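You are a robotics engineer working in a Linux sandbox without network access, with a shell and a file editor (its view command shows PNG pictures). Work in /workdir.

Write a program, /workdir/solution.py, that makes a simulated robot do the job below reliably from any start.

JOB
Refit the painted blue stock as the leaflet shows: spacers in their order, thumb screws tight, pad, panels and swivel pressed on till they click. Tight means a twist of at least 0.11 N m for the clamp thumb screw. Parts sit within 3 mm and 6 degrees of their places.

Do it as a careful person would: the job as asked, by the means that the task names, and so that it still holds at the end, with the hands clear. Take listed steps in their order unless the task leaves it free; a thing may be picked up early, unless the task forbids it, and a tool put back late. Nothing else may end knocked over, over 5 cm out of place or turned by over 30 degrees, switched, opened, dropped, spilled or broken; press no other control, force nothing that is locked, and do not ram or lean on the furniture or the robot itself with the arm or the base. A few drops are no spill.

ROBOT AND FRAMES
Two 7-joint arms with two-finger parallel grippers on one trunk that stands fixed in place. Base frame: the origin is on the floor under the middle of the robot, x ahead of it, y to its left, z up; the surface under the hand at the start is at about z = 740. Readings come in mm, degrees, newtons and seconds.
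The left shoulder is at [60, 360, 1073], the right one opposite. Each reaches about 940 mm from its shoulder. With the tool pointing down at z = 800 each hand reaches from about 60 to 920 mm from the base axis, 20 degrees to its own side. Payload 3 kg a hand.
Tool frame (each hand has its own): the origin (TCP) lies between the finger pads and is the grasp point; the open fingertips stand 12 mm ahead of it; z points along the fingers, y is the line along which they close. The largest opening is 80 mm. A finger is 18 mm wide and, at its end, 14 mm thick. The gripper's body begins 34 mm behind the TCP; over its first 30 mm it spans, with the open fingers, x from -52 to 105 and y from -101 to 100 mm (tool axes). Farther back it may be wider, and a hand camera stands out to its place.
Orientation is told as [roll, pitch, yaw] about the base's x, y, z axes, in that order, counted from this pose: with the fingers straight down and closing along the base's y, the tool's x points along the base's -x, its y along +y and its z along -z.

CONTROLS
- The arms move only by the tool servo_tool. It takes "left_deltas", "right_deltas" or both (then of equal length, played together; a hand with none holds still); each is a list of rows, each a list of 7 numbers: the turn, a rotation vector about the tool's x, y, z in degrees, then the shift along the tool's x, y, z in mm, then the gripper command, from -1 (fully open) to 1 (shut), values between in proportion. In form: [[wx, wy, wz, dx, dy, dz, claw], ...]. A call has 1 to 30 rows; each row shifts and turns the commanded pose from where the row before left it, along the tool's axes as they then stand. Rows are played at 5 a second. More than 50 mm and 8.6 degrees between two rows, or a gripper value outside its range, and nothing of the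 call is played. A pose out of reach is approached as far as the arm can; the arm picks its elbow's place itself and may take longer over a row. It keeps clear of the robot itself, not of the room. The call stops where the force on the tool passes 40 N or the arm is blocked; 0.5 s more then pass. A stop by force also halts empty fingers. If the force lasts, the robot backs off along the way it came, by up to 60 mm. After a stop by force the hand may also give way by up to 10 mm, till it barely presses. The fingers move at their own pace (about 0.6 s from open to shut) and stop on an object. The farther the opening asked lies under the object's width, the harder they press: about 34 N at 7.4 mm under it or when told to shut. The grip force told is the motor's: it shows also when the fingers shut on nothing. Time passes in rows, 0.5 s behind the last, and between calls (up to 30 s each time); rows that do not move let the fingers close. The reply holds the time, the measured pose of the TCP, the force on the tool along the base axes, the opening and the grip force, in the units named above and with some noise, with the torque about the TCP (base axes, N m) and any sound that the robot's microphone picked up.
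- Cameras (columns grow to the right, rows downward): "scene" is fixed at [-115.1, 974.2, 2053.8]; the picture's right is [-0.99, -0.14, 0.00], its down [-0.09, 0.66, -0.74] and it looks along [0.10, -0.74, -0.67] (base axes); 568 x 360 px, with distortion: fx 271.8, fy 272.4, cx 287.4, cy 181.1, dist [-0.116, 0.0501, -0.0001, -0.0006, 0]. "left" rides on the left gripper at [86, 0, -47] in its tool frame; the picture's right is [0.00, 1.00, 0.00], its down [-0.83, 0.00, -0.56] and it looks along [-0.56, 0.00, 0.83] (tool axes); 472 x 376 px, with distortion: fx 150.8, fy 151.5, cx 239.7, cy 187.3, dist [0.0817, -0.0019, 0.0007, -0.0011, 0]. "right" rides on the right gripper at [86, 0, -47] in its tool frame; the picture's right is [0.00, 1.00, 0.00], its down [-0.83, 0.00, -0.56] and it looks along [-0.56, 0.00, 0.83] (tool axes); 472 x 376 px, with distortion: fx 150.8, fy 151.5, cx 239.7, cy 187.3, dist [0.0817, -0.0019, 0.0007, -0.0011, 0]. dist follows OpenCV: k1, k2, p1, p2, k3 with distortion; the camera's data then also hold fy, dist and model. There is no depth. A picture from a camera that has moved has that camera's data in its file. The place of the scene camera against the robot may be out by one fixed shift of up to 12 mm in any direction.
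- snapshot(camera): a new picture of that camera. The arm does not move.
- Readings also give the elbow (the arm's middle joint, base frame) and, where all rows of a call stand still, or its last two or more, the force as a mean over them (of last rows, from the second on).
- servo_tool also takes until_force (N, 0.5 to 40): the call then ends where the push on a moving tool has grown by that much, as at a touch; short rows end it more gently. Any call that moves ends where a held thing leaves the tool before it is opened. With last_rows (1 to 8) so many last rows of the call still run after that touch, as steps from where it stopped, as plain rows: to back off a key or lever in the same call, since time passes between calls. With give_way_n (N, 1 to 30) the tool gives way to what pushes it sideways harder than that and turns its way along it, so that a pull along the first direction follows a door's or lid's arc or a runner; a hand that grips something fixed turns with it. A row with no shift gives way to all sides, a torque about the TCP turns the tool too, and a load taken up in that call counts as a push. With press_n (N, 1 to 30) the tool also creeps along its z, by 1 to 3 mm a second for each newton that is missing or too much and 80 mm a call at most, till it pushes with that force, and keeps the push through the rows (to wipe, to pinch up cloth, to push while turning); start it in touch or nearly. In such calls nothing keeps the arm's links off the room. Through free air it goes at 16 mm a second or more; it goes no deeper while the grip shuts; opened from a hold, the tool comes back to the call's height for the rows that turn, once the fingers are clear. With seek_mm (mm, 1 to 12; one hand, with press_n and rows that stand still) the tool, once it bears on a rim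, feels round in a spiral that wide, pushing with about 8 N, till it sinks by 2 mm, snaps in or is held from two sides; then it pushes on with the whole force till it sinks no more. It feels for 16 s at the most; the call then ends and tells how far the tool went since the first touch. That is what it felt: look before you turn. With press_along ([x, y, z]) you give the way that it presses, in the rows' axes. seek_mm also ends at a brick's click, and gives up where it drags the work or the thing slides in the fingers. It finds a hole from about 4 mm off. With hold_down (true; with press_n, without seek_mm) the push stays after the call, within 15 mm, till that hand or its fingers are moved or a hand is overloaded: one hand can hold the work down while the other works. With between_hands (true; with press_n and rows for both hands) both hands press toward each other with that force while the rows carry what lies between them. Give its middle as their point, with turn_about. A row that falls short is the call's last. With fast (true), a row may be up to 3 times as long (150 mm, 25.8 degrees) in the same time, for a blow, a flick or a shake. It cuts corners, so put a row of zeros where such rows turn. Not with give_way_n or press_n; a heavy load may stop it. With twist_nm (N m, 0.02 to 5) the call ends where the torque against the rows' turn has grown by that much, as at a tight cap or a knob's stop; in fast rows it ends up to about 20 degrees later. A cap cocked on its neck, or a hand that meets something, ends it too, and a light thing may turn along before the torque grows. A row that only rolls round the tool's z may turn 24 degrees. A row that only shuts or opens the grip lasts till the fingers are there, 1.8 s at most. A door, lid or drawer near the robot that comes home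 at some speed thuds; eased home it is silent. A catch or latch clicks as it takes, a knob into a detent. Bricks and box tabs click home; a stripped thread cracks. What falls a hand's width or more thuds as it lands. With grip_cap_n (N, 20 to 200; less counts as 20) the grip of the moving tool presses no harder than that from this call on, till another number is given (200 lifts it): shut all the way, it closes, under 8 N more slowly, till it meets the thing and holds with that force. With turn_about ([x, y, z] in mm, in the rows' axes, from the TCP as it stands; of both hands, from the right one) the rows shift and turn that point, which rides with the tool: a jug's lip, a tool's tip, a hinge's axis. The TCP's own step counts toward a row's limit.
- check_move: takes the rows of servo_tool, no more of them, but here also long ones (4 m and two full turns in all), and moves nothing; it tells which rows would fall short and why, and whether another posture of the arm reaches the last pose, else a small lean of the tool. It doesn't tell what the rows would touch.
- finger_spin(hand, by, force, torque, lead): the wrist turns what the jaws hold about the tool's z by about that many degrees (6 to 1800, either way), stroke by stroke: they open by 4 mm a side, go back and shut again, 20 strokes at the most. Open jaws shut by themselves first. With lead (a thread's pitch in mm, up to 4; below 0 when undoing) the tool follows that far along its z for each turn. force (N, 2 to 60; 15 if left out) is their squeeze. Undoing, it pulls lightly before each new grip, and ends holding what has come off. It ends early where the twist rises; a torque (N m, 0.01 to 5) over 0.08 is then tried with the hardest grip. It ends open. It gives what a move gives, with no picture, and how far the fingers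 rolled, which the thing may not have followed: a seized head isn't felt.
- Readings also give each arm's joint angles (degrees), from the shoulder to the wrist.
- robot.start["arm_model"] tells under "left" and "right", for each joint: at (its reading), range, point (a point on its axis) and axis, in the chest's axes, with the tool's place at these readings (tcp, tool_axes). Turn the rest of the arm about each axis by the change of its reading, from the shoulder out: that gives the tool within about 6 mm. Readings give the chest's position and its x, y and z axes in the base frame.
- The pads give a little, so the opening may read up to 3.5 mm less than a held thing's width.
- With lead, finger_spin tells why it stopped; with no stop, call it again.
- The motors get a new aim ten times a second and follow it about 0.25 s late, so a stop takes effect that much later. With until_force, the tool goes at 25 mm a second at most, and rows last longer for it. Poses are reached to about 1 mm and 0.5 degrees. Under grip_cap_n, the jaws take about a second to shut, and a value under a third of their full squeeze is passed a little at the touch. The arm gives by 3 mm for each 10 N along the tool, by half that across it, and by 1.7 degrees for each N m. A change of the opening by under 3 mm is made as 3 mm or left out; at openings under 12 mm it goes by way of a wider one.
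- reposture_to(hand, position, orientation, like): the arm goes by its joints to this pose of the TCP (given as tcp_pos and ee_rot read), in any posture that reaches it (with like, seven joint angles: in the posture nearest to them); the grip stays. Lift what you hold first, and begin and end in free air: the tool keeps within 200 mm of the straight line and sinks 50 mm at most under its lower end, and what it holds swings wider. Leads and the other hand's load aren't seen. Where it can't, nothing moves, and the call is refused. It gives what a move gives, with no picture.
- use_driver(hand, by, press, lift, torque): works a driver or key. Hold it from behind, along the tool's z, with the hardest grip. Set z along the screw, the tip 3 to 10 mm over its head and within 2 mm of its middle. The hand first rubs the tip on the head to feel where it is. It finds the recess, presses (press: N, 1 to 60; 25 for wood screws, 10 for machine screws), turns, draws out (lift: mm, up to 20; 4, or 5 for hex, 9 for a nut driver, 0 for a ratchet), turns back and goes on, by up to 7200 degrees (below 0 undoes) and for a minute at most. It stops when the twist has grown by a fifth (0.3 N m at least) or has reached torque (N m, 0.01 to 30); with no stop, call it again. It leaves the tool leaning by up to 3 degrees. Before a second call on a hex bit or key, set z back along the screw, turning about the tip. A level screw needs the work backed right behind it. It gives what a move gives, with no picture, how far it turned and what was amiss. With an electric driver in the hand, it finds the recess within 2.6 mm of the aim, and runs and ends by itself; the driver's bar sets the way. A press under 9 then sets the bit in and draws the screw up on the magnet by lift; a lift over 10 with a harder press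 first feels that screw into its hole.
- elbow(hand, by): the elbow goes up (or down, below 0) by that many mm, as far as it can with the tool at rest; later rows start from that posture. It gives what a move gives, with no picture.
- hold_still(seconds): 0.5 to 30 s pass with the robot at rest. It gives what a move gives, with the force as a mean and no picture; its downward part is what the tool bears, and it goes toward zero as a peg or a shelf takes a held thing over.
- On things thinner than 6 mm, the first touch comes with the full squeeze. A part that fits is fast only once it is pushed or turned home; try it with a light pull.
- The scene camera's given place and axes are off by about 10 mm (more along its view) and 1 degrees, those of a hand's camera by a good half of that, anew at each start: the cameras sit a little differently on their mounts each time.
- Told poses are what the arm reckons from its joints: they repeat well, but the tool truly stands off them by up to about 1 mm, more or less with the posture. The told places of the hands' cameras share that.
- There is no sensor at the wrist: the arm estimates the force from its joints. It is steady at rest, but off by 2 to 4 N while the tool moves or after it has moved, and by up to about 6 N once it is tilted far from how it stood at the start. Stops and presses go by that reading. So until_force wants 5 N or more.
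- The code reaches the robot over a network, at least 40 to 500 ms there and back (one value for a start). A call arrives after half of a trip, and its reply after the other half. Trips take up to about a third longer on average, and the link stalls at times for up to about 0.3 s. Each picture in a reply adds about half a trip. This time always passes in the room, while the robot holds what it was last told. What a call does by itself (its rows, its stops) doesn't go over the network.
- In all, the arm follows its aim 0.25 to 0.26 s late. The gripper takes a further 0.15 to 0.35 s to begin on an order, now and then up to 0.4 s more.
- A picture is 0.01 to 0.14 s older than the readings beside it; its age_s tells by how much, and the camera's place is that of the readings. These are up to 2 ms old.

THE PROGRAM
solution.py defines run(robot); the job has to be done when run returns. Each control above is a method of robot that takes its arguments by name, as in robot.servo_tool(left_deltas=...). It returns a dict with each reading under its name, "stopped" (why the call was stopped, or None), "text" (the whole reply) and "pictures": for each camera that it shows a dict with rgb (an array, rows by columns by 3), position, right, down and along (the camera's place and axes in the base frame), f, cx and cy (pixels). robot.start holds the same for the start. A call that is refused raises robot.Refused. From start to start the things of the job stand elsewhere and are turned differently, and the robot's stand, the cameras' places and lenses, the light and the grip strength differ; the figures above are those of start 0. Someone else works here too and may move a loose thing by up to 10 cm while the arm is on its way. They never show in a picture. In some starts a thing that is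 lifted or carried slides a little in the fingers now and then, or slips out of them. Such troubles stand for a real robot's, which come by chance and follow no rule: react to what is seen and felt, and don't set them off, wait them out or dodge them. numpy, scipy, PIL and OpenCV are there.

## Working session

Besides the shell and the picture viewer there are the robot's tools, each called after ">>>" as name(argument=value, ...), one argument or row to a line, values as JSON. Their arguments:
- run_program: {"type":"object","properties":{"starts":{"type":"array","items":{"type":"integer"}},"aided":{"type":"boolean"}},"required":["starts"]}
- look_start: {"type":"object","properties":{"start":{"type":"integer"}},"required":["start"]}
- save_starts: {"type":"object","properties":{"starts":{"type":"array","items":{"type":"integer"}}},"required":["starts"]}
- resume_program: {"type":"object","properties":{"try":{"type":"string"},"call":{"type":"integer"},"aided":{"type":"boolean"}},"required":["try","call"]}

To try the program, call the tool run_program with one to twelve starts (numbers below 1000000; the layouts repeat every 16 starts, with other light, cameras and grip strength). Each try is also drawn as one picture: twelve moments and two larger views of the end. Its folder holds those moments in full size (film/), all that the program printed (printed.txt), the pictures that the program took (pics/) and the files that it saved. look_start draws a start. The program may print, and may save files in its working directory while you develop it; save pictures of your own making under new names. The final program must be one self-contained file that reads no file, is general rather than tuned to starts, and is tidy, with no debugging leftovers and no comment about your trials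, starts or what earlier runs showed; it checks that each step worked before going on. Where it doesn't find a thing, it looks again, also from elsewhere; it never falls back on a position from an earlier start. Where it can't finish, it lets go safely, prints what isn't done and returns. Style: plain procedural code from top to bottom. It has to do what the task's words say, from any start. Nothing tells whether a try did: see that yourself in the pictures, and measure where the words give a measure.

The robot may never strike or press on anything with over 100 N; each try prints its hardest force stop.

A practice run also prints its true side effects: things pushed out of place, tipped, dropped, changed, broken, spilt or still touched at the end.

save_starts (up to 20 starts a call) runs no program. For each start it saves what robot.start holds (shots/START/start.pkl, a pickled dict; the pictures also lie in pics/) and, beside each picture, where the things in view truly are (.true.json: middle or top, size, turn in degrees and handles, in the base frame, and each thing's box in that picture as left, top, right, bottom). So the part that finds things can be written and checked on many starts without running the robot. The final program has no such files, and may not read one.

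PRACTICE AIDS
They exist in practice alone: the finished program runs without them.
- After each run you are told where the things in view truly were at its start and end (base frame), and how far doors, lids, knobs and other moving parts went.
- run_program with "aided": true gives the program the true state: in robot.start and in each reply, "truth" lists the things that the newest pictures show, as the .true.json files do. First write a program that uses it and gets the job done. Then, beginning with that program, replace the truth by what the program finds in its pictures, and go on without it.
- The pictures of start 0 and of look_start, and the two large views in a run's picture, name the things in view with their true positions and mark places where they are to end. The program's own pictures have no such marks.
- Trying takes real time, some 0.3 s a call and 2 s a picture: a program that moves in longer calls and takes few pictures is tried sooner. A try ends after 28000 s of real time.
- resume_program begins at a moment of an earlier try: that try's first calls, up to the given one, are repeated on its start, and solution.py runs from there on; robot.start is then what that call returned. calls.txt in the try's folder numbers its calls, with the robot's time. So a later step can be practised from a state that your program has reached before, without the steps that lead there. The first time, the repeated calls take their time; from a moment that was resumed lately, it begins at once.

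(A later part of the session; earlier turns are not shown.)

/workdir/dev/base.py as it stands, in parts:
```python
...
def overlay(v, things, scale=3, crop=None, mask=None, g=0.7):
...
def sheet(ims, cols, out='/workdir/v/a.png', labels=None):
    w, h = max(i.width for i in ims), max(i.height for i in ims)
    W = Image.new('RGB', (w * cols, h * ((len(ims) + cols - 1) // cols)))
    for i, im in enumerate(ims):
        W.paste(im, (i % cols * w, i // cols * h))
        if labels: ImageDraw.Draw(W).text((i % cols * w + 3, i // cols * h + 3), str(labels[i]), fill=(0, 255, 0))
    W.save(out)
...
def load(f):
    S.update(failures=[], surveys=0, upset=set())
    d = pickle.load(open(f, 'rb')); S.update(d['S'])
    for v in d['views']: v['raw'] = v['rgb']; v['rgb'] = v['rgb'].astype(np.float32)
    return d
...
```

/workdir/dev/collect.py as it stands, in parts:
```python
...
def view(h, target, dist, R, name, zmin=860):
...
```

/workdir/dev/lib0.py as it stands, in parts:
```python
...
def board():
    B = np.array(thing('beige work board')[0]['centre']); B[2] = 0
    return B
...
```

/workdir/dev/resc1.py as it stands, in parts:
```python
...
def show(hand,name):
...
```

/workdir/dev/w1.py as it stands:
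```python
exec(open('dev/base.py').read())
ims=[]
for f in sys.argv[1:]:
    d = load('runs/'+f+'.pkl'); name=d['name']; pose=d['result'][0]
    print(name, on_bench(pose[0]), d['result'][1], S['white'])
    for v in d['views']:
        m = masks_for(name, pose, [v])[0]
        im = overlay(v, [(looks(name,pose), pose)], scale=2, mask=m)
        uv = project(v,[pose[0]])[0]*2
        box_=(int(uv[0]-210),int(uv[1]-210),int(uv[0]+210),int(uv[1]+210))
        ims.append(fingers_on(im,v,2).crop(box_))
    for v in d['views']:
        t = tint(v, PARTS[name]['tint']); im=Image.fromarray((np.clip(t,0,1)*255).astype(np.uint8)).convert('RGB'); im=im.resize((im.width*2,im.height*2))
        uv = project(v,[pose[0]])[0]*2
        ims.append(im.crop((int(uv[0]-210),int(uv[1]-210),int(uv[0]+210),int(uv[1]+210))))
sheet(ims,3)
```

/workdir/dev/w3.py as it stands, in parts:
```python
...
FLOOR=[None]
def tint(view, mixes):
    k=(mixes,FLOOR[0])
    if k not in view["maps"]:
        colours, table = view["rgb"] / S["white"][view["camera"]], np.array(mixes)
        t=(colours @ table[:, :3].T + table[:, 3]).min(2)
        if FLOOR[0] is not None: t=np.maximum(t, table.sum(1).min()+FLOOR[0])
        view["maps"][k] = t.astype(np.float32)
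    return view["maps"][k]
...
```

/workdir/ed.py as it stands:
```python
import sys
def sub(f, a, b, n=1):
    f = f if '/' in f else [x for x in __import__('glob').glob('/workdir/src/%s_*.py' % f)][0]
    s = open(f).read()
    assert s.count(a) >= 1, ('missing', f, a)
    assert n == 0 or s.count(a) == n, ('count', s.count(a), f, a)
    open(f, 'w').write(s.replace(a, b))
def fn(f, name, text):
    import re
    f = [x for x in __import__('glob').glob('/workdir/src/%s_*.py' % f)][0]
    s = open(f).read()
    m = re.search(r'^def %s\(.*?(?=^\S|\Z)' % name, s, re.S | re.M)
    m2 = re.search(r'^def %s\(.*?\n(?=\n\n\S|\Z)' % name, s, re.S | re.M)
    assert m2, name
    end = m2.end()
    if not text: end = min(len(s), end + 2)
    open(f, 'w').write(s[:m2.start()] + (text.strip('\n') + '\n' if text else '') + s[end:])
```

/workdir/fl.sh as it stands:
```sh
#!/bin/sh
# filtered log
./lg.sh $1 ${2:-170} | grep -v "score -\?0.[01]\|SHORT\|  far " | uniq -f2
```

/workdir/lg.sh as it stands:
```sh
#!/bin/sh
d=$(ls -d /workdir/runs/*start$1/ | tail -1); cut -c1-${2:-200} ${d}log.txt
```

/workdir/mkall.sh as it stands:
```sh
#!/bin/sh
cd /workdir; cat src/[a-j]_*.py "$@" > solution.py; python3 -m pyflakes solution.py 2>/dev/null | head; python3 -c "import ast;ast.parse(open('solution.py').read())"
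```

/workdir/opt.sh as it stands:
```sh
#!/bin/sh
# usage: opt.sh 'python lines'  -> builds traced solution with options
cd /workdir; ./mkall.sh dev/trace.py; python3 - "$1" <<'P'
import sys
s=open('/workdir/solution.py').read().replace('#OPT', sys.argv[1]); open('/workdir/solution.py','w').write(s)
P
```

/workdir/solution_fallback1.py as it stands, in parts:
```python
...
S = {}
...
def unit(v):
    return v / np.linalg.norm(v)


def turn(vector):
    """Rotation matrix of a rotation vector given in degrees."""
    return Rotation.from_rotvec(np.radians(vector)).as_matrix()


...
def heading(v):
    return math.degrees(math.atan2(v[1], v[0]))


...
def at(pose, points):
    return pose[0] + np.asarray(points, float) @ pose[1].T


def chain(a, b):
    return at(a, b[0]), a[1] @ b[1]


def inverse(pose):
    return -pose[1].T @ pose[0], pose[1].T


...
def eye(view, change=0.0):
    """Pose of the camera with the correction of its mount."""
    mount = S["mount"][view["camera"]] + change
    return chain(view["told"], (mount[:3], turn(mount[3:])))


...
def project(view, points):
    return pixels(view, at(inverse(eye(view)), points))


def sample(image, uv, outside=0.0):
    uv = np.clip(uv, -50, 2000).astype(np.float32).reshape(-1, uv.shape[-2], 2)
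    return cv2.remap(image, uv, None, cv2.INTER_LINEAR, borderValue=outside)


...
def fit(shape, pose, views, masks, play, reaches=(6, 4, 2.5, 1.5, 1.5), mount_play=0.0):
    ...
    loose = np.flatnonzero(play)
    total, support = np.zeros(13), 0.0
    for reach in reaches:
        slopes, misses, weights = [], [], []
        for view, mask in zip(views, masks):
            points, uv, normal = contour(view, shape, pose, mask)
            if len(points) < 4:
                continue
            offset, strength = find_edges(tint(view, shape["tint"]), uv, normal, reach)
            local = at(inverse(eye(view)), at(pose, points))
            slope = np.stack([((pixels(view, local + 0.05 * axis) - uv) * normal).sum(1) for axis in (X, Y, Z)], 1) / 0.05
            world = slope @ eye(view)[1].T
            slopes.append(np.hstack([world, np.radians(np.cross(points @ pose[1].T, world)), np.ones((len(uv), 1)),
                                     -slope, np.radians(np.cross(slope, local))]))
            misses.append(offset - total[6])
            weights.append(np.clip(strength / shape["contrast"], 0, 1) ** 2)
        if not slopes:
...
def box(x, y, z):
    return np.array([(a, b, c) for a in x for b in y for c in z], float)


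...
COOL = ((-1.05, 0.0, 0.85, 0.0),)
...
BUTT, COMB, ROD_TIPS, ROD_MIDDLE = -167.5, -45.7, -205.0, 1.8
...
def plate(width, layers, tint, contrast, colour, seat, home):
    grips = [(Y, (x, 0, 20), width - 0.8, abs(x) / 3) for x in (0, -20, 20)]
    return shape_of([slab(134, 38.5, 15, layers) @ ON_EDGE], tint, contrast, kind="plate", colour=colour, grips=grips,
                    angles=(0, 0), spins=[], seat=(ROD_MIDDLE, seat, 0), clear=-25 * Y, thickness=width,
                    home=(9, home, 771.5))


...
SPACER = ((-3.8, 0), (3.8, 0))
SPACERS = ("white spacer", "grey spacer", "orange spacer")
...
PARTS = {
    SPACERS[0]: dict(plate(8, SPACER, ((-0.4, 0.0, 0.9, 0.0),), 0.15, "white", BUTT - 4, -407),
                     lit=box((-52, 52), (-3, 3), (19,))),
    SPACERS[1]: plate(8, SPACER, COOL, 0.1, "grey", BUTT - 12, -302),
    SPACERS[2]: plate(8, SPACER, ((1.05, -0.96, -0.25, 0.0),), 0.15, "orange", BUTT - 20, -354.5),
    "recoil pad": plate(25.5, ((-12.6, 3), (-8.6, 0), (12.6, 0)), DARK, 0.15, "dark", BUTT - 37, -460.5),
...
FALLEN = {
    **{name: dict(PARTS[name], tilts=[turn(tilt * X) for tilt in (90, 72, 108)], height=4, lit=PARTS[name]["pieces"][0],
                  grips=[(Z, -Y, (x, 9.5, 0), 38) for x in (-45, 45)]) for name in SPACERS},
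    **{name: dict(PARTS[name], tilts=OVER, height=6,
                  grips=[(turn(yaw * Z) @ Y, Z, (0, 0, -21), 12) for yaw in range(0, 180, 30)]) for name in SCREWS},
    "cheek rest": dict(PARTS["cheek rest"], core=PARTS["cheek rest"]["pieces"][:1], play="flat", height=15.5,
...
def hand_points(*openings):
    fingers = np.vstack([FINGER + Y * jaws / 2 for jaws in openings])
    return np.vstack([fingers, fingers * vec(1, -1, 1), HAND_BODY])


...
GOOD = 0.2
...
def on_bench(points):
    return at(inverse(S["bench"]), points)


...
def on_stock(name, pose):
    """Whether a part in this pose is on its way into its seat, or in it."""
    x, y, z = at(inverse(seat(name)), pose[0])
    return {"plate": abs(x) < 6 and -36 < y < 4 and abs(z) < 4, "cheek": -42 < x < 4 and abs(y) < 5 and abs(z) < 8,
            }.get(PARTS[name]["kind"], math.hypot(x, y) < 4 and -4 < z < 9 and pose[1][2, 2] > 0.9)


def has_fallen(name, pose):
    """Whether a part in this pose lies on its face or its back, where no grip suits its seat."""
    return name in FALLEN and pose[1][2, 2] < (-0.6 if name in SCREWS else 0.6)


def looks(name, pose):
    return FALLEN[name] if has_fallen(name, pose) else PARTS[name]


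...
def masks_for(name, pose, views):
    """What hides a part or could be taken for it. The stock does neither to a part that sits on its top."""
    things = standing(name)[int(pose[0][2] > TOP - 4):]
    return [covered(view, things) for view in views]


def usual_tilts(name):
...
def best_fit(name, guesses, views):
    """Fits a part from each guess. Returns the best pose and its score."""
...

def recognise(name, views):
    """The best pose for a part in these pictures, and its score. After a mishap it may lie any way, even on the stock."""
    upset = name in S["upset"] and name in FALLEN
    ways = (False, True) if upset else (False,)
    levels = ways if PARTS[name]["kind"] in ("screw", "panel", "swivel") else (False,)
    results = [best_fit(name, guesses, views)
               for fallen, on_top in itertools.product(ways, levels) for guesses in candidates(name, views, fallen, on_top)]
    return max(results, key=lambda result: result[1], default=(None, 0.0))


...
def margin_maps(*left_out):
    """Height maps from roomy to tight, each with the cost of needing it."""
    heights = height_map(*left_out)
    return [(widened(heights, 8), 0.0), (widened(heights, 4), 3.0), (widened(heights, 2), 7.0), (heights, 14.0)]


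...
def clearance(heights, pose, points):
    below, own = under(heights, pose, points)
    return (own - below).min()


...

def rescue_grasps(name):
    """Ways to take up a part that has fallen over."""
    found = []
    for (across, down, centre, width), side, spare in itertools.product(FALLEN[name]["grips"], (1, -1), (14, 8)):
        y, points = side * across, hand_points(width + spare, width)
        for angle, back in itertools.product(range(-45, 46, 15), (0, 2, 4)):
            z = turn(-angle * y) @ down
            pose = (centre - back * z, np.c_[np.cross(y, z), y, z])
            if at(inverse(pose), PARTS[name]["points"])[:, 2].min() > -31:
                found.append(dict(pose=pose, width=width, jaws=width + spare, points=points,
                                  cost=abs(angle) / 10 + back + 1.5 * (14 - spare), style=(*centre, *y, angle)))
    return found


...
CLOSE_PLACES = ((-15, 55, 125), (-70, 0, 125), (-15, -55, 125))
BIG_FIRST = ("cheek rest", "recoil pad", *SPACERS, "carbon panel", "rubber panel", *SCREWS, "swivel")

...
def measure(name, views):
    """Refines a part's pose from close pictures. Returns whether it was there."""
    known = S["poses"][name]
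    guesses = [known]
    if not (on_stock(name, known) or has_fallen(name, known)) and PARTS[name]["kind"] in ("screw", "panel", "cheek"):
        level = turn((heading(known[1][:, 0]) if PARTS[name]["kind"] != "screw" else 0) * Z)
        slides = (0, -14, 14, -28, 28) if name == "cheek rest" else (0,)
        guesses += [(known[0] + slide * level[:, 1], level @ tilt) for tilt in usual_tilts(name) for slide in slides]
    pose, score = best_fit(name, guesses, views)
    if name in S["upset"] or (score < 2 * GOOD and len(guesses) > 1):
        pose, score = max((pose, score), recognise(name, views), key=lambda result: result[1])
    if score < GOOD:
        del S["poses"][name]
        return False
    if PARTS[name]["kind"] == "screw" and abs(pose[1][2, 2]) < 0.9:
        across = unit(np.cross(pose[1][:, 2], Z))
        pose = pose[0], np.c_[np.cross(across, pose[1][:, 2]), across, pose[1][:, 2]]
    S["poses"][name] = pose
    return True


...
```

```bash
cd /workdir && python3 - <<'E'
from ed import *
sub('c', '''def tint(view, mixes):
    """One-channel picture in which a thing of this colour is bright."""
    if mixes not in view["maps"]:
        colours, table = view["rgb"] / S["white"][view["camera"]], np.array(mixes)
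        view["maps"][mixes] = (colours @ table[:, :3].T + table[:, 3]).min(2).astype(np.float32)
    return view["maps"][mixes]
''', '''def tint(view, shape):
    """One-channel picture in which this shape is bright. For a pale one, a floor hides the edge of the board."""
    key = shape["tint"], shape.get("floor", -9.0)
    if key not in view["maps"]:
        colours, table = view["rgb"] / S["white"][view["camera"]], np.array(shape["tint"])
        view["maps"][key] = np.maximum((colours @ table[:, :3].T + table[:, 3]).min(2), key[1]).astype(np.float32)
    return view["maps"][key]
''')
sub('c', 'tint(view, shape["tint"])', 'tint(view, shape)')
sub('d', '''                     lit=box((-52, 52), (-3, 3), (19,))),
    SPACERS[1]: plate(8, SPACER, COOL, 0.1, "grey", BUTT - 12, -302),''', '''                     floor=0.4, lit=box((-60, 60), (-3, 3), (18,))),
    SPACERS[1]: dict(plate(8, SPACER, COOL, 0.1, "grey", BUTT - 12, -302), floor=-0.2),''')
sub('g', '''    known = S["poses"][name]
    guesses = [known]
    if not (on_stock(name, known) or has_fallen(name, known)) and PARTS[name]["kind"] in ("screw", "panel", "cheek"):
        level = turn((heading(known[1][:, 0]) if PARTS[name]["kind"] != "screw" else 0) * Z)
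        slides = (0, -14, 14, -28, 28) if name == "cheek rest" else (0,)
        guesses += [(known[0] + slide * level[:, 1], level @ tilt) for tilt in usual_tilts(name) for slide in slides]
    pose, score = best_fit(name, guesses, views)
    if name in S["upset"] or (score < 2 * GOOD and len(guesses) > 1):''', '''    known, kind = S["poses"][name], PARTS[name]["kind"]
    guesses, free = [known], not on_stock(name, known)
    if free and kind == "plate":
        guesses += [(at(known, slide * X), known[1]) for slide in SLIDES]
    elif free and kind != "swivel" and not has_fallen(name, known):
        level = turn((heading(known[1][:, 0]) if kind != "screw" else 0) * Z)
        slides = (0, *SLIDES) if kind == "cheek" else (0,)
        guesses += [(known[0] + slide * level[:, 1], level @ tilt) for tilt in usual_tilts(name) for slide in slides]
    pose, score = best_fit(name, guesses, views)
    if name in S["upset"] or (score < 2 * GOOD and len(guesses) > 1 and kind != "plate"):''')
sub('g', '''    if PARTS[name]["kind"] == "screw" and abs(pose[1][2, 2]) < 0.9:''', '''    if kind == "screw" and abs(pose[1][2, 2]) < 0.9:''')
sub('g', '''BIG_FIRST =''', '''SLIDES = (-14, 14, -28, 28)
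BIG_FIRST =''')
E
grep -n "tint(view" dev/*.py | head -3; ./fl.sh 49 200 | grep -n "orange\|TROUBLE\|INJECT" | cut -c1-220 | head -30; ./fl.sh 52 200 | grep -n "recoil\|TROUBLE\|INJECT" | cut -c1-220 | tail -28
```

```text
dev/w3.py:7:def tint(view, mixes):
13: 108   132   INJECTED SLIP first thumb screw near [-111.6  -68.   832.3]
14: 108   135 TROUBLE <run_path>.Trouble: the first thumb screw has slipped ['f', 'refit', 'clear_zones', 'set_aside', 'rearrange', 'f', 'carry', 'touch_down', 'travel', 'check_grip']
34: 193   229   INJECTED SLIP cheek rest near [-140.1 -194.6  826.4]
35: 193   232 TROUBLE <run_path>.Trouble: the cheek rest has slipped ['f', 'refit', 'clear_zones', 'set_aside', 'rearrange', 'f', 'carry', 'touch_down', 'travel', 'check_grip']
55: 291   334   INJECTED SLIP white spacer near [  10.4 -404.4  842.8]
56: 291   337 TROUBLE <run_path>.Trouble: the white spacer has slipped ['f', 'refit', 'bring', 'slide_in', 'level', 'touch_down', 'travel', 'check_grip']
70: 349   388 TROUBLE <run_path>.Trouble: the white spacer has slipped ['f', 'refit', 'bring', 'slide_in', 'hop', 'check_grip']
93: 468   492   INJECTED SLIP grey spacer near [   3.1 -212.   843.1]
94: 468   495 TROUBLE <run_path>.Trouble: the grey spacer has slipped ['f', 'refit', 'bring', 'slide_in', 'level', 'touch_down', 'travel', 'check_grip']
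116: 560   581 PART orange spacer real 380
118: 584   597    fit orange spacer score 0.61 at [  10.6 -353.   771. ] yaw 0.0 tilt 0.1 | err [ 0.7  1.  -0. ] true yaw 0.0 tilt 90 pics [107]
119: 585   597   pick right orange spacer cost 13.5 lean [-0.1  0.1] yaw 0 at [ 0.  0. 20.] cant 0
122: 595   606   INJECTED SLIP orange spacer near [   4.9 -235.4  842.6]
123: 595   610 TROUBLE <run_path>.Trouble: the orange spacer has slipped ['f', 'refit', 'bring', 'slide_in', 'level', 'touch_down', 'travel', 'check_grip']
124: 597   612 PART orange spacer real 395
125: 597   612   recover orange spacer
126: 609   618    fit orange spacer score 0.21 at [  -1.8 -314.8  779. ] yaw -0.7 tilt 3.8 | err [-9.7 18.1 16. ] true yaw 0.0 tilt 158 pics [111]
127: 621   627    fit orange spacer score 0.63 at [   8.4 -331.8  763.3] yaw 0.1 tilt 71.1 | err [0.5 1.1 0.3] true yaw 0.0 tilt 158 pics [114]
128: 621   627    fit orange spacer score 0.62 at [   8.4 -331.8  763.1] yaw 0.1 tilt 70.8 | err [0.5 1.1 0.1] true yaw 0.0 tilt 158 pics [114]
129: 623   632 TROUBLE <run_path>.Trouble: the orange spacer cannot be set upright ['f', 'refit', 'f', 'recover']
130: 625   635 PART orange spacer real 410
133: 655   660   recover orange spacer
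134: 667   668    fit orange spacer score 0.65 at [   8.3 -331.8  762.7] yaw 0.1 tilt 69.8 | err [ 0.4  1.1 -0.3] true yaw 0.0 tilt 158 pics [124]
135: 667   668    fit orange spacer score 0.61 at [   8.3 -331.9  762.9] yaw 0.1 tilt 70.7 | err [ 0.3  1.1 -0.1] true yaw 0.0 tilt 158 pics [124]
136: 669   673 TROUBLE <run_path>.Trouble: the orange spacer cannot be set upright ['f', 'refit', 'f', 'recover']
137: 671   675 PART orange spacer real 431
140: 702   703   recover orange spacer
141: 714   711    fit orange spacer score 0.72 at [   8.4 -331.9  763. ] yaw 0.0 tilt 68.6 | err [ 0.5  1.  -0. ] true yaw 0.0 tilt 158 pics [134]
142: 714   711    fit orange spacer score 0.64 at [   8.3 -331.9  763.2] yaw 0.1 tilt 70.6 | err [0.4 1.  0.2] true yaw 0.0 tilt 158 pics [134]
143: 715   716 TROUBLE <run_path>.Trouble: the orange spacer cannot be set upright ['f', 'refit', 'f', 'recover']
134: 689   726 PART recoil pad real 452
136: 714   741    fit recoil pad score 0.66 at [   0.3 -460.6  771. ] yaw 0.1 tilt 0.3 | err [-1.4 -0.9 -0. ] true yaw 0.0 tilt 90 pics [124]
137: 715   741   pick right recoil pad cost 7.0 lean [-0.2  0.1] yaw 0 at [ 0.  0. 20.] cant 0
140: 723   748   INJECTED SLIP recoil pad near [  -2.8 -366.2  842.4]
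141: 723   751 TROUBLE <run_path>.Trouble: the recoil pad has slipped ['f', 'refit', 'bring', 'bring_pad', 'level', 'touch_down', 'travel', 'check_grip']
142: 725   753 PART recoil pad real 468
143: 725   753   recover recoil pad
144: 761   775 TROUBLE <run_path>.Trouble: the recoil pad is not where it was ['f', 'refit', 'f', 'recover', 'locate']
145: 763   778 PART recoil pad real 487
148: 792   800   recover recoil pad
149: 805   814 TROUBLE <run_path>.Trouble: the recoil pad is not where it was ['f', 'refit', 'f', 'recover', 'locate']
150: 807   816 PART recoil pad real 508
153: 836   840   recover recoil pad
154: 862   862    fit recoil pad score 0.22 at [  -5.2 -451.2  776. ] yaw 0.3 tilt 0.3 | err [-6.   0.5 11. ] true yaw 0.0 tilt 180 pics [157]
156: 886   879    fit recoil pad score 0.20 at [  -2.1 -452.   774.6] yaw -2.5 tilt 5.4 | err [-2.8 -0.3  9.6] true yaw 0.0 tilt 180 pics [163]
157: 910   894    fit recoil pad score 0.21 at [  -1.6 -452.   774.3] yaw -2.3 tilt 5.2 | err [-2.4 -0.3  9.3] true yaw 0.0 tilt 180 pics [169]
158: 911   894   pick right recoil pad cost 7.0 lean [0.1 5.2] yaw -2 at [ 0.  0. 20.] cant 0
160: 919   903 TROUBLE <run_path>.Trouble: the recoil pad was not gripped well ['f', 'refit', 'bring', 'bring_pad', 'fetch', 'f', 'pick']
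161: 921   906 PART recoil pad real 554
164: 950   929   recover recoil pad
165: 987   955 TROUBLE <run_path>.Trouble: the recoil pad is not where it was ['f', 'refit', 'f', 'recover', 'locate']
166: 989   959 PART recoil pad real 582
169:1018   981   recover recoil pad
170:1044  1001    fit recoil pad score 0.22 at [  -5.7 -450.7  776.5] yaw 0.3 tilt 0.3 | err [-6.4  0.9 11.5] true yaw 0.0 tilt 180 pics [199]
172:1068  1017    fit recoil pad score 0.20 at [  -2.2 -451.6  775.3] yaw -2.5 tilt 5.4 | err [-2.9  0.  10.3] true yaw 0.0 tilt 180 pics [205]
173:1069  1017   pick right recoil pad cost 13.7 lean [0.2 5.4] yaw -3 at [-20.   0.  20.] cant 0
175:1074  1023 TROUBLE <run_path>.Trouble: the recoil pad was not gripped well ['f', 'refit', 'bring', 'bring_pad', 'fetch', 'f', 'pick']
180:1079  1031 FINAL recoil pad [   4.2 -249.5  -20. ] yaw 90.0 tilt 180
```

```bash
cd /workdir && sed -i 's/tint(v, PARTS\[name\]\[.tint.\])/tint(v, PARTS[name])/' dev/w1.py && python3 - <<'E'
exec(open('dev/base.py').read())
ims=[]
for f in ('069_start49/fit134','069_start52/fit169'):
    d = load('runs/'+f+'.pkl'); name=d['name']; pose=d['result'][0]
    for v in d['views']:
        im = overlay(v, [(looks(name,pose), pose)], scale=2)
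        uv = project(v,[pose[0]])[0]*2
        ims.append(im.crop((int(uv[0]-230),int(uv[1]-210),int(uv[0]+230),int(uv[1]+210))))
sheet(ims,3)
E
cat dev/resc1.py
```

```text
exec(open('/workdir/dev/base.py').read())
reachable=lambda h,p: True
def show(hand,name):
    t=time.time(); pose=S['poses'][name]
    r=ranked(margin_maps(name), hand, pose, rescue_grasps(name))
    o=offers(hand,name,final_grasps(margin_maps(name), other(hand), name) if name=='swivel' else sorted(grasps(name), key=lambda grasp: grasp["cost"])[:250])
    t1=time.time()-t; t=time.time(); plan=rescue(hand,name)
    print(name,hand,on_bench(pose[0]),'giver grasps',len(r),'offers',len(o),'of',len(grasps(name)),'%.0f %.0f s'%(t1,time.time()-t))
    if plan:
        g,place=plan
        for h,gg in ((hand,g['given']),(other(hand),g)):
            P=chain(g['meeting'],gg['pose']); print('    ',h,gg['pose'][0],gg['width'],'z',gg['pose'][1][:,2],'lean',lean_and_yaw(P[1]),'wrist %.0f'%wrist_angle(h,P,unwrapped_yaw(h,P)))
        print('     cost %.1f'%g['cost'],'place',on_bench(place[0]))
    else: print('    stroke', pushing_stroke(hand,name))
if __name__=='__main__':
  for f in ['064_start47/fallen_white','064_start47/fallen_swivel','064_start47/fallen_carbon','060_start41/fit098']:
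    d=load('/workdir/runs/%s.pkl'%f); name=d['name']; views=d['views']; S['upset']={name}
    S['poses'][name]=recognise(name,views)[0]
    for hand in HANDS: show(hand,name)
```

View /workdir/v/a.png

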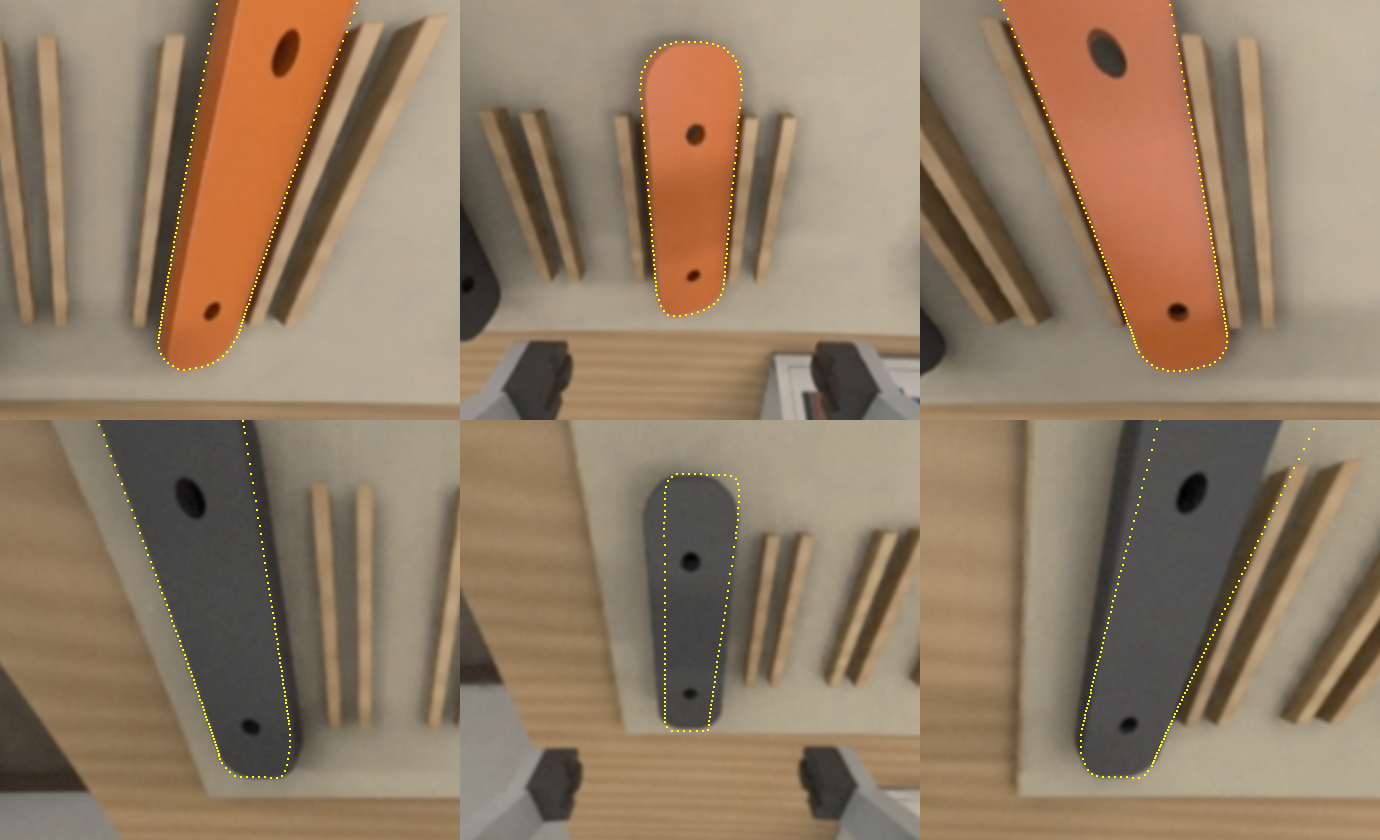

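```bash
cd /workdir && cat > /tmp/t1.py <<'E'
import sys; sys.argv=['x']
exec(open('/workdir/dev/resc1.py').read().split("if __name__")[0])
d=load('/workdir/runs/069_start49/fit134.pkl'); name=d['name']; S['poses'][name]=d['result'][0]
pose=S['poses'][name]; maps=margin_maps(name)
print(pose[1])
for xs in ((-45,45),(-56,56),(-58,58)):
    FALLEN[name]['grips']=[(Z, -Y, (x, 9.5, 0), 38) for x in xs]
    best=sorted([(clearance(maps[-1][0], chain(pose,g['pose']), g['points']), g['style'][0], g['style'][-1], g['jaws'], g['pose'][0][1]) for g in rescue_grasps(name)],reverse=True)[:3]
    print(xs,np.array(best))
E
python3 /tmp/t1.py
```

```text
[[ 1.   -0.01 -0.  ]
 [ 0.    0.33 -0.94]
 [ 0.01  0.94  0.33]]
(-45, 45) [[-11.56  45.    15.    46.    13.36]
 [-11.56  45.   -15.    46.    13.36]
 [-11.87  45.     0.    46.    13.5 ]]
(-56, 56) [[  0.19  56.     0.    46.    13.5 ]
 [  0.19  56.     0.    46.    13.5 ]
 [ -0.49 -56.     0.    46.    13.5 ]]
(-58, 58) [[  0.21  58.     0.    46.    13.5 ]
 [  0.21  58.     0.    46.    13.5 ]
 [ -0.5  -58.     0.    46.    13.5 ]]
```

```bash
cd /workdir && cat > /tmp/t2.py <<'E'
exec(open('/workdir/dev/base.py').read())
idx=pickle.load(open('dev/idx.pkl','rb'))
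def holes(pose, views):
    found=[]
    for view, x in itertools.product(views, (-37.5, 37.5)):
        spots = at(pose, [(x + dx, 12.6, 0) for dx in (-1.5, 0, 1.5, -9, 9)])
        uv = project(view, spots)
        if unit(eye(view)[0] - spots[1]) @ pose[1][:, 1] > 0.2 and not sample(masks_for("recoil pad", pose, [view])[0], uv, 1).any():
            b = sample(view["rgb"], uv)[0].mean(1)
            found.append(1 - b[:3].min() / b[3:].min())
    return found
R=[]
for f,(n,t) in idx.items():
    if n!='recoil pad': continue
    d=load(f); pose,score=d['result']
    if score<0.3 or on_stock(n,pose): continue
    a,b=holes(pose,d['views']),holes((pose[0],pose[1]@turn(180*Z)),d['views'])
    R.append((np.max(a,initial=-1),np.max(b,initial=-1),len(a),len(b), np.linalg.norm(on_bench(pose[0])-PARTS[n]['home'])<8))
R=np.array(R,float)
for h in (0,1):
    r=R[R[:,4]==h]; print(h,len(r)); print(np.percentile(r[:,:4],[0,5,50,95,100],axis=0))
E
python3 /tmp/t2.py
```

```text
0 42
[[-1.   -1.    0.    0.  ]
 [-1.   -0.96  0.    0.05]
 [ 0.29  0.01  1.    2.  ]
 [ 0.63  0.08  2.    2.  ]
 [ 0.9   0.13  3.    2.  ]]
1 35
[[-1.   -1.    0.    0.  ]
 [-0.11 -1.    0.7   0.  ]
 [ 0.44  0.    2.    1.  ]
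 [ 0.67  0.13  2.    2.  ]
 [ 0.79  0.15  2.    2.  ]]
```

```bash
cd /workdir && python3 - <<'E'
from ed import *
sub('d', '''    **{name: dict(PARTS[name], tilts=[turn(tilt * X) for tilt in (90, 72, 108)], height=4, lit=PARTS[name]["pieces"][0],
                  grips=[(Z, -Y, (x, 9.5, 0), 38) for x in (-45, 45)]) for name in SPACERS},
''', '''    **{name: dict(PARTS[name], tilts=[turn(tilt * X) for tilt in (90, 72, 108)], height=PARTS[name]["thickness"] / 2,
                  grips=[(Z, -side * Y, (x, side * 9.5, 0), 38) for x in (-45, 45, -57, 57) for side in (1, -1)],
                  lit=PARTS[name]["pieces"][0], cants=(0, -10, 10)) for name in (*SPACERS, "recoil pad")},
''')
fn('f', 'rescue_grasps', '''def rescue_grasps(name):
    """Ways to take up a part that has fallen over."""
    found, shape = [], FALLEN[name]
    for (rank, (across, down, centre, width)), side, spare in itertools.product(enumerate(shape["grips"]), (1, -1), (14, 8)):
        y, points = side * across, hand_points(width + spare, width)
        for angle, cant, back in itertools.product(range(-45, 46, 15), shape.get("cants", (0,)), (0, 2, 4)):
            z = turn(-angle * y) @ down
            pose = (centre - back * z, np.c_[np.cross(y, z), y, z] @ turn(cant * X))
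            if at(inverse(pose), PARTS[name]["points"])[:, 2].min() > -31:
                found.append(dict(pose=pose, width=width, jaws=width + spare, points=points, style=(rank, side, angle),
                                  cost=rank / 4 + abs(angle) / 10 + abs(cant) / 3 + back + 1.5 * (14 - spare)))
    return found
''')
sub('e', '''def recognise(name, views):''', '''def hole_darkness(pose, views):
    """How dark the spots are at which the pad has its holes in this pose; a middling value where they are hidden."""
    found = []
    for view, x in itertools.product(views, (-37.5, 37.5)):
        spots = at(pose, [(x + aside, 12.6, 0) for aside in (0, -1.5, 1.5, -9, 9)])
        uv, hidden = project(view, spots), masks_for("recoil pad", pose, [view])[0]
        if unit(eye(view)[0] - spots[0]) @ pose[1][:, 1] > 0.2 and not sample(hidden, uv, 1).any():
            brightness = sample(view["rgb"], uv)[0].mean(1)
            found.append(1 - brightness[:3].min() / brightness[3:].min())
    return max(found, default=0.2)


def recognise(name, views):''')
sub('g', '''    if kind == "screw" and abs(pose[1][2, 2]) < 0.9:''', '''    if name == "recoil pad" and name in S["upset"] and free:
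        facing = max((pose, (pose[0], pose[1] @ turn(180 * Z))), key=lambda either: hole_darkness(either, views))
        pose = best_fit(name, [facing], views)[0]
    if kind == "screw" and abs(pose[1][2, 2]) < 0.9:''')
E
cat > /tmp/t1.py <<'E'
import sys; sys.argv=['x']
exec(open('/workdir/dev/resc1.py').read().split("if __name__")[0])
d=load('/workdir/runs/069_start49/fit134.pkl'); name=d['name']; S['poses'][name]=d['result'][0]
show('right',name)
d=load('/workdir/runs/069_start52/fit169.pkl'); name=d['name']; S['poses'][name]=d['result'][0]; S['upset']={name}
print(measure(name,d['views']), on_bench(S['poses'][name][0]), S['poses'][name][1], recognise(name,d['views'])[1])
show('right',name)
E
python3 /tmp/t1.py
```

```text
orange spacer right [   8.29 -331.94  763.25] giver grasps 53 offers 100 of 596 4 6 s
     right [-57.    9.5   0. ] 38 z [ 0.   -0.98 -0.17] lean (array([ 34.97, -20.19,   0.  ]), 127.18820879195053) wrist -102
     left [20.  0. 20.] 7.2 z [-0.38  0.   -0.92] lean (array([-34.97,  20.19,   0.  ]), -33.860319205849) wrist -11
     cost 32.2 place [ -60.   -355.    771.25]
True [  -0.6  -452.69  764.44] [[ 1.    0.    0.01]
 [ 0.01  0.   -1.  ]
 [-0.    1.    0.  ]] 0.6358359312207925
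recoil pad right [  -0.6  -452.69  764.44] giver grasps 237 offers 100 of 596 7 9 s
     right [-57.    9.5   0. ] 38 z [ 0. -1.  0.] lean (array([ 38.97, -22.5 ,   0.  ]), 142.50000000000003) wrist -118
     left [20.  0. 20.] 24.7 z [-0.13  0.   -0.99] lean (array([-38.97,  22.5 ,   0.  ]), -29.999999999999996) wrist -8
     cost 19.7 place [ -60.   -355.    771.25]
```

```bash
cd /workdir && ./opt.sh "RESUME=['069_start49/state0597','069_start52/state0725']; MAXTRY=6; ORDER=ORDER[:4]"; ls runs/069_start49/state0597.pkl runs/069_start52/state0725.pkl
```

```text
runs/069_start49/state0597.pkl
runs/069_start52/state0725.pkl
```

>>> resume_program(
  try="069_start49",
  call=597,
  aided=true,
)

```text
start 49: the program ran to its end; ended at 971 s after 303 calls; force stops 0; side effects: none; picture: runs/071_start49/film.png
truly, at the start (base frame, mm): white butt spacer middle [585.0, -214.0, 771.0], turned 0.0 degrees; grey butt spacer middle [585.0, -109.0, 771.0], turned 0.0 degrees; orange butt spacer middle [585.0, -162.0, 771.0], turned 0.0 degrees; blue cheek rest middle [417.0, -43.0, 771.0], turned 140.0 degrees; black recoil pad middle [585.0, -268.0, 771.0], turned 0.0 degrees; clamp thumb screw middle [358.0, 242.0, 749.0], turned -129.0 degrees; clamp thumb screw middle [474.0, 115.0, 765.0], turned -51.0 degrees; carbon side panel middle [637.0, 502.0, 764.0], turned -179.0 degrees; rubber grip panel middle [444.0, 339.0, 762.0], turned 69.0 degrees; push button swivel middle [419.0, 395.0, 784.0], turned 0.0 degrees; stock leaflet middle [813.0, 137.0, 873.0], turned -89.0 degrees; blue butt stock middle [576.0, 193.0, 785.0], turned -90.0 degrees; beige work board middle [530.0, 120.0, 764.0], turned -90.0 degrees
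truly, at the end (base frame, mm): white butt spacer middle [577.0, 23.0, 784.0], turned 0.0 degrees; grey butt spacer middle [577.0, 15.0, 784.0], turned 0.0 degrees; orange butt spacer middle [577.0, 7.0, 784.0], turned 0.0 degrees; blue cheek rest middle [455.0, 113.0, 771.0], turned 0.0 degrees; black recoil pad middle [577.0, -10.0, 785.0], turned 0.0 degrees; clamp thumb screw middle [358.0, 242.0, 749.0], turned -129.0 degrees; clamp thumb screw middle [449.0, 234.0, 762.0], turned -24.0 degrees; carbon side panel middle [637.0, 503.0, 764.0], turned -179.0 degrees; rubber grip panel middle [444.0, 340.0, 762.0], turned 69.0 degrees; push button swivel middle [419.0, 396.0, 784.0], turned 0.0 degrees; blue butt stock middle [575.0, 195.0, 785.0], turned -90.0 degrees; beige work board middle [530.0, 121.0, 764.0], turned -90.0 degrees; stock leaflet middle [813.0, 137.0, 873.0], turned -89.0 degrees
done
```

>>> resume_program(
  try="069_start52",
  call=725,
  aided=true,
)

```text
start 52: the program ran to its end; ended at 1060 s after 248 calls; force stops 0; side effects: none; picture: runs/072_start52/film.png
truly, at the start (base frame, mm): white butt spacer middle [585.0, -214.0, 771.0], turned 0.0 degrees; grey butt spacer middle [585.0, -109.0, 771.0], turned 0.0 degrees; orange butt spacer middle [585.0, -162.0, 771.0], turned 0.0 degrees; blue cheek rest middle [413.0, 1.0, 771.0], turned 151.0 degrees; black recoil pad middle [585.0, -268.0, 771.0], turned 0.0 degrees; clamp thumb screw middle [513.0, 422.0, 766.0], turned -32.0 degrees; clamp thumb screw middle [501.0, 502.0, 766.0], turned -54.0 degrees; carbon side panel middle [698.0, 448.0, 755.0], turned 47.0 degrees; rubber grip panel middle [369.0, 286.0, 756.0], turned 52.0 degrees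; push button swivel middle [419.0, 395.0, 784.0], turned 0.0 degrees; blue butt stock middle [576.0, 193.0, 785.0], turned -90.0 degrees; beige work board middle [530.0, 120.0, 764.0], turned -90.0 degrees
truly, at the end (base frame, mm): white butt spacer middle [574.0, 23.0, 784.0], turned 0.0 degrees; grey butt spacer middle [574.0, 15.0, 784.0], turned 0.0 degrees; orange butt spacer middle [574.0, 7.0, 784.0], turned 0.0 degrees; blue cheek rest middle [455.0, 112.0, 771.0], turned 1.0 degrees; black recoil pad middle [574.0, -10.0, 785.0], turned 0.0 degrees; clamp thumb screw middle [512.0, 423.0, 766.0], turned -32.0 degrees; clamp thumb screw middle [501.0, 503.0, 766.0], turned -55.0 degrees; carbon side panel middle [697.0, 448.0, 755.0], turned 46.0 degrees; rubber grip panel middle [369.0, 286.0, 756.0], turned 52.0 degrees; push button swivel middle [418.0, 397.0, 784.0], turned 0.0 degrees; blue butt stock middle [574.0, 195.0, 785.0], turned -90.0 degrees; beige work board middle [528.0, 121.0, 764.0], turned -90.0 degrees; stock leaflet middle [844.0, 108.0, 873.0], turned -87.0 degrees
done
```

```bash
cd /workdir && for s in 49 52; do echo == $s; ./fl.sh $s 190 | grep -v "creep\|stock \[" | head -34; done
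```

```text
== 49
 597   612 PART orange spacer real 204
 597   612   recover orange spacer
 609   619    fit orange spacer score 0.22 at [  -1.6 -314.7  779.3] yaw -0.7 tilt 3.9 | err [-9.5 18.2 16.3] true yaw 0.0 tilt 158 pics [1]
 621   627    fit orange spacer score 0.55 at [   8.5 -330.7  766.3] yaw 0.3 tilt 88.5 | err [0.5 2.2 3.3] true yaw 0.0 tilt 158 pics [4]
 621   627    fit orange spacer score 0.63 at [   8.5 -331.7  763. ] yaw 0.1 tilt 71.0 | err [ 0.6  1.2 -0. ] true yaw 0.0 tilt 158 pics [4]
 624   632   carry orange spacer to [ -60.  -355.   771.2] yaw -180
 624   632   pick right orange spacer cost 4.3 lean [-9.  -0.1] yaw 0 at [-57.    9.5   0. ] cant None
 630   647     shut on 38.3 miss [ 0.2 -0.9  0. ] F [ 0.4 -1.8  1. ] J [6.2, 30.8, 18.3, 127.5, -35.0, 31.2, 53.8]
 631   648    picked w 38.3
 631   648   pass_on right taker at [20.  0. 20.] z [-0.4  0.  -0.9] to [ -60.  -355.   771.2]
 642   667     shut on 7.4 miss [-0.1 -0.3 -0.7] F [-1.4 -3.6  1.6] J [13.0, 10.8, 14.9, 122.7, 45.9, 58.3, -35.0]
 647   681   passed [12.9, 10.8, 14.8, 122.8, 46.0, 58.3, -34.9] [-19.4, -17.5, -0.2, 149.0, -0.3, 48.4, -19.3]
 652   690      feel left [ -0.  -0. -21.] went 13.4 at [ -59.5 -335.4  792.9] F [ 1.4 -3.2  0.9] stop
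 669   708    fit orange spacer score 0.72 at [ -57.6 -354.3  771.4] yaw 90.2 tilt 0.2 | err [0.5 0.5 0.4] true yaw 90.0 tilt 90 pics [8]
 669   708    fit orange spacer score 0.72 at [ -57.6 -354.4  771.3] yaw 90.3 tilt 0.2 | err [0.5 0.5 0.3] true yaw 90.0 tilt 90 pics [8]
 693   725    fit orange spacer score 0.68 at [ -57.7 -354.2  771.4] yaw 90.3 tilt 0.3 | err [0.4 0.6 0.4] true yaw 90.0 tilt 90 pics [14]
 694   725   pick right orange spacer cost 13.5 lean [0.2 0.2] yaw 90 at [ 0.  0. 20.] cant 0
 698   731     shut on 7.0 miss [0.2 0.2 0. ] F [-1.6 -1.7 -0.5] J [-7.2, 26.8, 26.6, 134.8, -29.4, 24.3, -46.2]
 699   732    picked w 7.0
 706   744      feel right [ -0.  -0. -21.] went 13.8 at [   2.9 -212.6  791.6] F [-0.1 -0.2  0.2] stop
 707   745      press right 12 at [   4.  -212.3  791.4] F [-1.1 -1.6 12.5]
 713   752      feel right [ 0.  11.5 -0. ] went 10.7 at [   2.4 -198.9  804.5] F [-0.9 -2.2 -0.8] 
 714   753      feel right [ 0. 22. -0.] went 0.1 at [   3.2 -198.8  804.9] F [-1.3 -2.8  0.2] stop
 724   768      feel right [ 0.  34.6 -0. ] went 25.5 at [   2.9 -199.7  795.2] F [-0.3  0.1  0.5] stop
 738   780    fit orange spacer score 0.58 at [   2.6 -184.2  784.2] yaw 0.3 tilt 0.5 | err [0.4 0.7 0.2] true yaw 0.0 tilt 90 pics [18]
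 738   780   home orange spacer
 738   780 PART recoil pad real 295
 762   795    fit recoil pad score 0.72 at [  10.6 -459.   770.9] yaw -0.0 tilt 0.0 | err [ 0.8  0.9 -0.1] true yaw 0.0 tilt 90 pics [24]
 763   795   pick right recoil pad cost 13.5 lean [ 0. -0.] yaw -0 at [ 0.  0. 20.] cant 0
 768   801     shut on 24.7 miss [0.1 0.3 0.1] F [-1.2 -3.9  2.7] J [-1.7, 27.5, 10.5, 129.3, -11.4, 23.9, 17.8]
 769   802    picked w 24.7
 777   815      feel right [ -0.  -0. -21.] went 14.1 at [   2.9 -222.4  791.2] F [0.  0.6 0.1] stop
 778   816      press right 12 at [   3.2 -222.2  791. ] F [-5.2 -2.5  9.6]
 794   828    fit recoil pad score 0.44 at [   2.8 -221.8  770.8] yaw -0.3 tilt 0.2 | err [ 0.7  1.1 -0.2] true yaw 0.0 tilt 90 pics [28]
== 52
 725   753 PART recoil pad real 252
 725   753   recover recoil pad
 749   767    fit recoil pad score 0.62 at [  -0.8 -452.6  764.4] yaw 0.4 tilt 89.7 | err [-1.5 -0.9 -0.6] true yaw 0.0 tilt 180 pics [4]
 749   767    fit recoil pad score 0.62 at [  -0.8 -452.6  764.4] yaw 0.4 tilt 89.5 | err [-1.5 -0.9 -0.6] true yaw 0.0 tilt 180 pics [4]
 753   772   carry recoil pad to [ -60.  -355.   771.2] yaw -180
 753   772   pick right recoil pad cost 1.0 lean [-0.5  0. ] yaw 0 at [-57.    9.5   0. ] cant None
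 761   790     shut on 37.0 miss [0.  0.2 0.3] F [-0.6  1.8 -0.8] J [-1.5, 24.3, 10.9, 140.4, -17.8, 16.3, 25.0]
 762   792    picked w 37.0
 762   792   pass_on right taker at [20.  0. 20.] z [-0.1  0.  -1. ] to [ -60.  -355.   771.2]
 773   811     shut on 25.2 miss [-0.9  0.6  0. ] F [ 0.8  0.8 -1.4] J [12.7, 11.2, 13.8, 123.3, 49.9, 61.6, -34.4]
 778   825   passed [12.7, 11.2, 13.9, 123.2, 49.9, 61.4, -34.3] [-19.7, -17.5, 0.0, 149.0, -0.2, 48.4, -19.4]
 785   836      feel left [ -0.  -0. -21.] went 14.5 at [ -60.4 -335.   791.7] F [0.8 0.3 1.2] stop
 802   854    fit recoil pad score 0.58 at [ -61.2 -356.5  771.7] yaw 91.0 tilt 0.4 | err [-0.5 -1.2  0.7] true yaw 90.0 tilt 90 pics [8]
 802   854    fit recoil pad score 0.45 at [ -61.9 -356.4  770.7] yaw -89.2 tilt 1.7 | err [-1.2 -1.1 -0.3] true yaw 90.0 tilt 90 pics [8]
 802   854    fit recoil pad score 0.58 at [ -61.2 -356.6  771.7] yaw 91.0 tilt 0.4 | err [-0.5 -1.3  0.7] true yaw 90.0 tilt 90 pics [8]
 826   870    fit recoil pad score 0.54 at [ -61.3 -356.3  771.7] yaw 91.1 tilt 0.3 | err [-0.6 -1.   0.7] true yaw 90.0 tilt 90 pics [14]
 827   870   pick right recoil pad cost 7.0 lean [ 0.3 -0.2] yaw 91 at [ 0.  0. 20.] cant 0
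 831   877     shut on 24.4 miss [-0.2  0.4  0.1] F [0.6 0.6 1.2] J [-8.6, 26.8, 27.5, 135.4, -31.7, 23.1, -45.2]
 832   878    picked w 24.4
 836   887      feel right [ -0.  -0. -21.] went 15.2 at [  -5.7 -224.4  791.9] F [-1.5  1.  -0.2] stop
 837   888      press right 12 at [  -5.5 -224.4  791.7] F [-3.3 -2.9 10.9]
 853   900    fit recoil pad score 0.41 at [  -6.3 -225.5  771. ] yaw -0.0 tilt 0.3 | err [-1.3  0.2 -0. ] true yaw 0.0 tilt 90 pics [18]
 867   924      pinched L [ -83.3 -227.3  779.9] [-18.7   1.1   1.4] R [  68.  -231.5  779.6] [17.7  0.3 -1. ]
 937  1013    fit recoil pad score 0.69 at [  -5.  -204.8  784.4] yaw 0.5 tilt 0.4 | err [-1.1 -0.1 -0.6] true yaw 0.0 tilt 90 pics [21]
 943  1023      feel right [ 0.1 21.9 -0.1] went 12.1 at [  -4.4 -227.4  795.8] F [ 0.  -1.5  0.5] stop
 950  1031      feel left [ -0.  -0. -12.] went 6.3 at [-10.9  19.2 816.3] F [-0.9  0.1  3. ] stop
 951  1033      press left 25 at [-10.8  19.2 816.2] F [-8.7  2.6 24.5]
 952  1034      press right 16 at [  -5.2 -227.1  795.3] F [ -0.4 -15.2   0.3]
 953  1034       heard: snap
 953  1035      press right 24 at [  -4.4 -225.9  794.9] F [ -2.3 -21.2   0.5]
 969  1050    fit recoil pad score 0.72 at [  -4.4 -203.4  784.8] yaw 0.2 tilt 0.4 | err [-0.6 -0.8 -0.2] true yaw 0.0 tilt 90 pics [24]
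 969  1050   home recoil pad
 972  1060 END real 434
 973  1060 FINAL recoil pad [-1.8 -0.5  0. ] yaw 90.0 tilt 90
```

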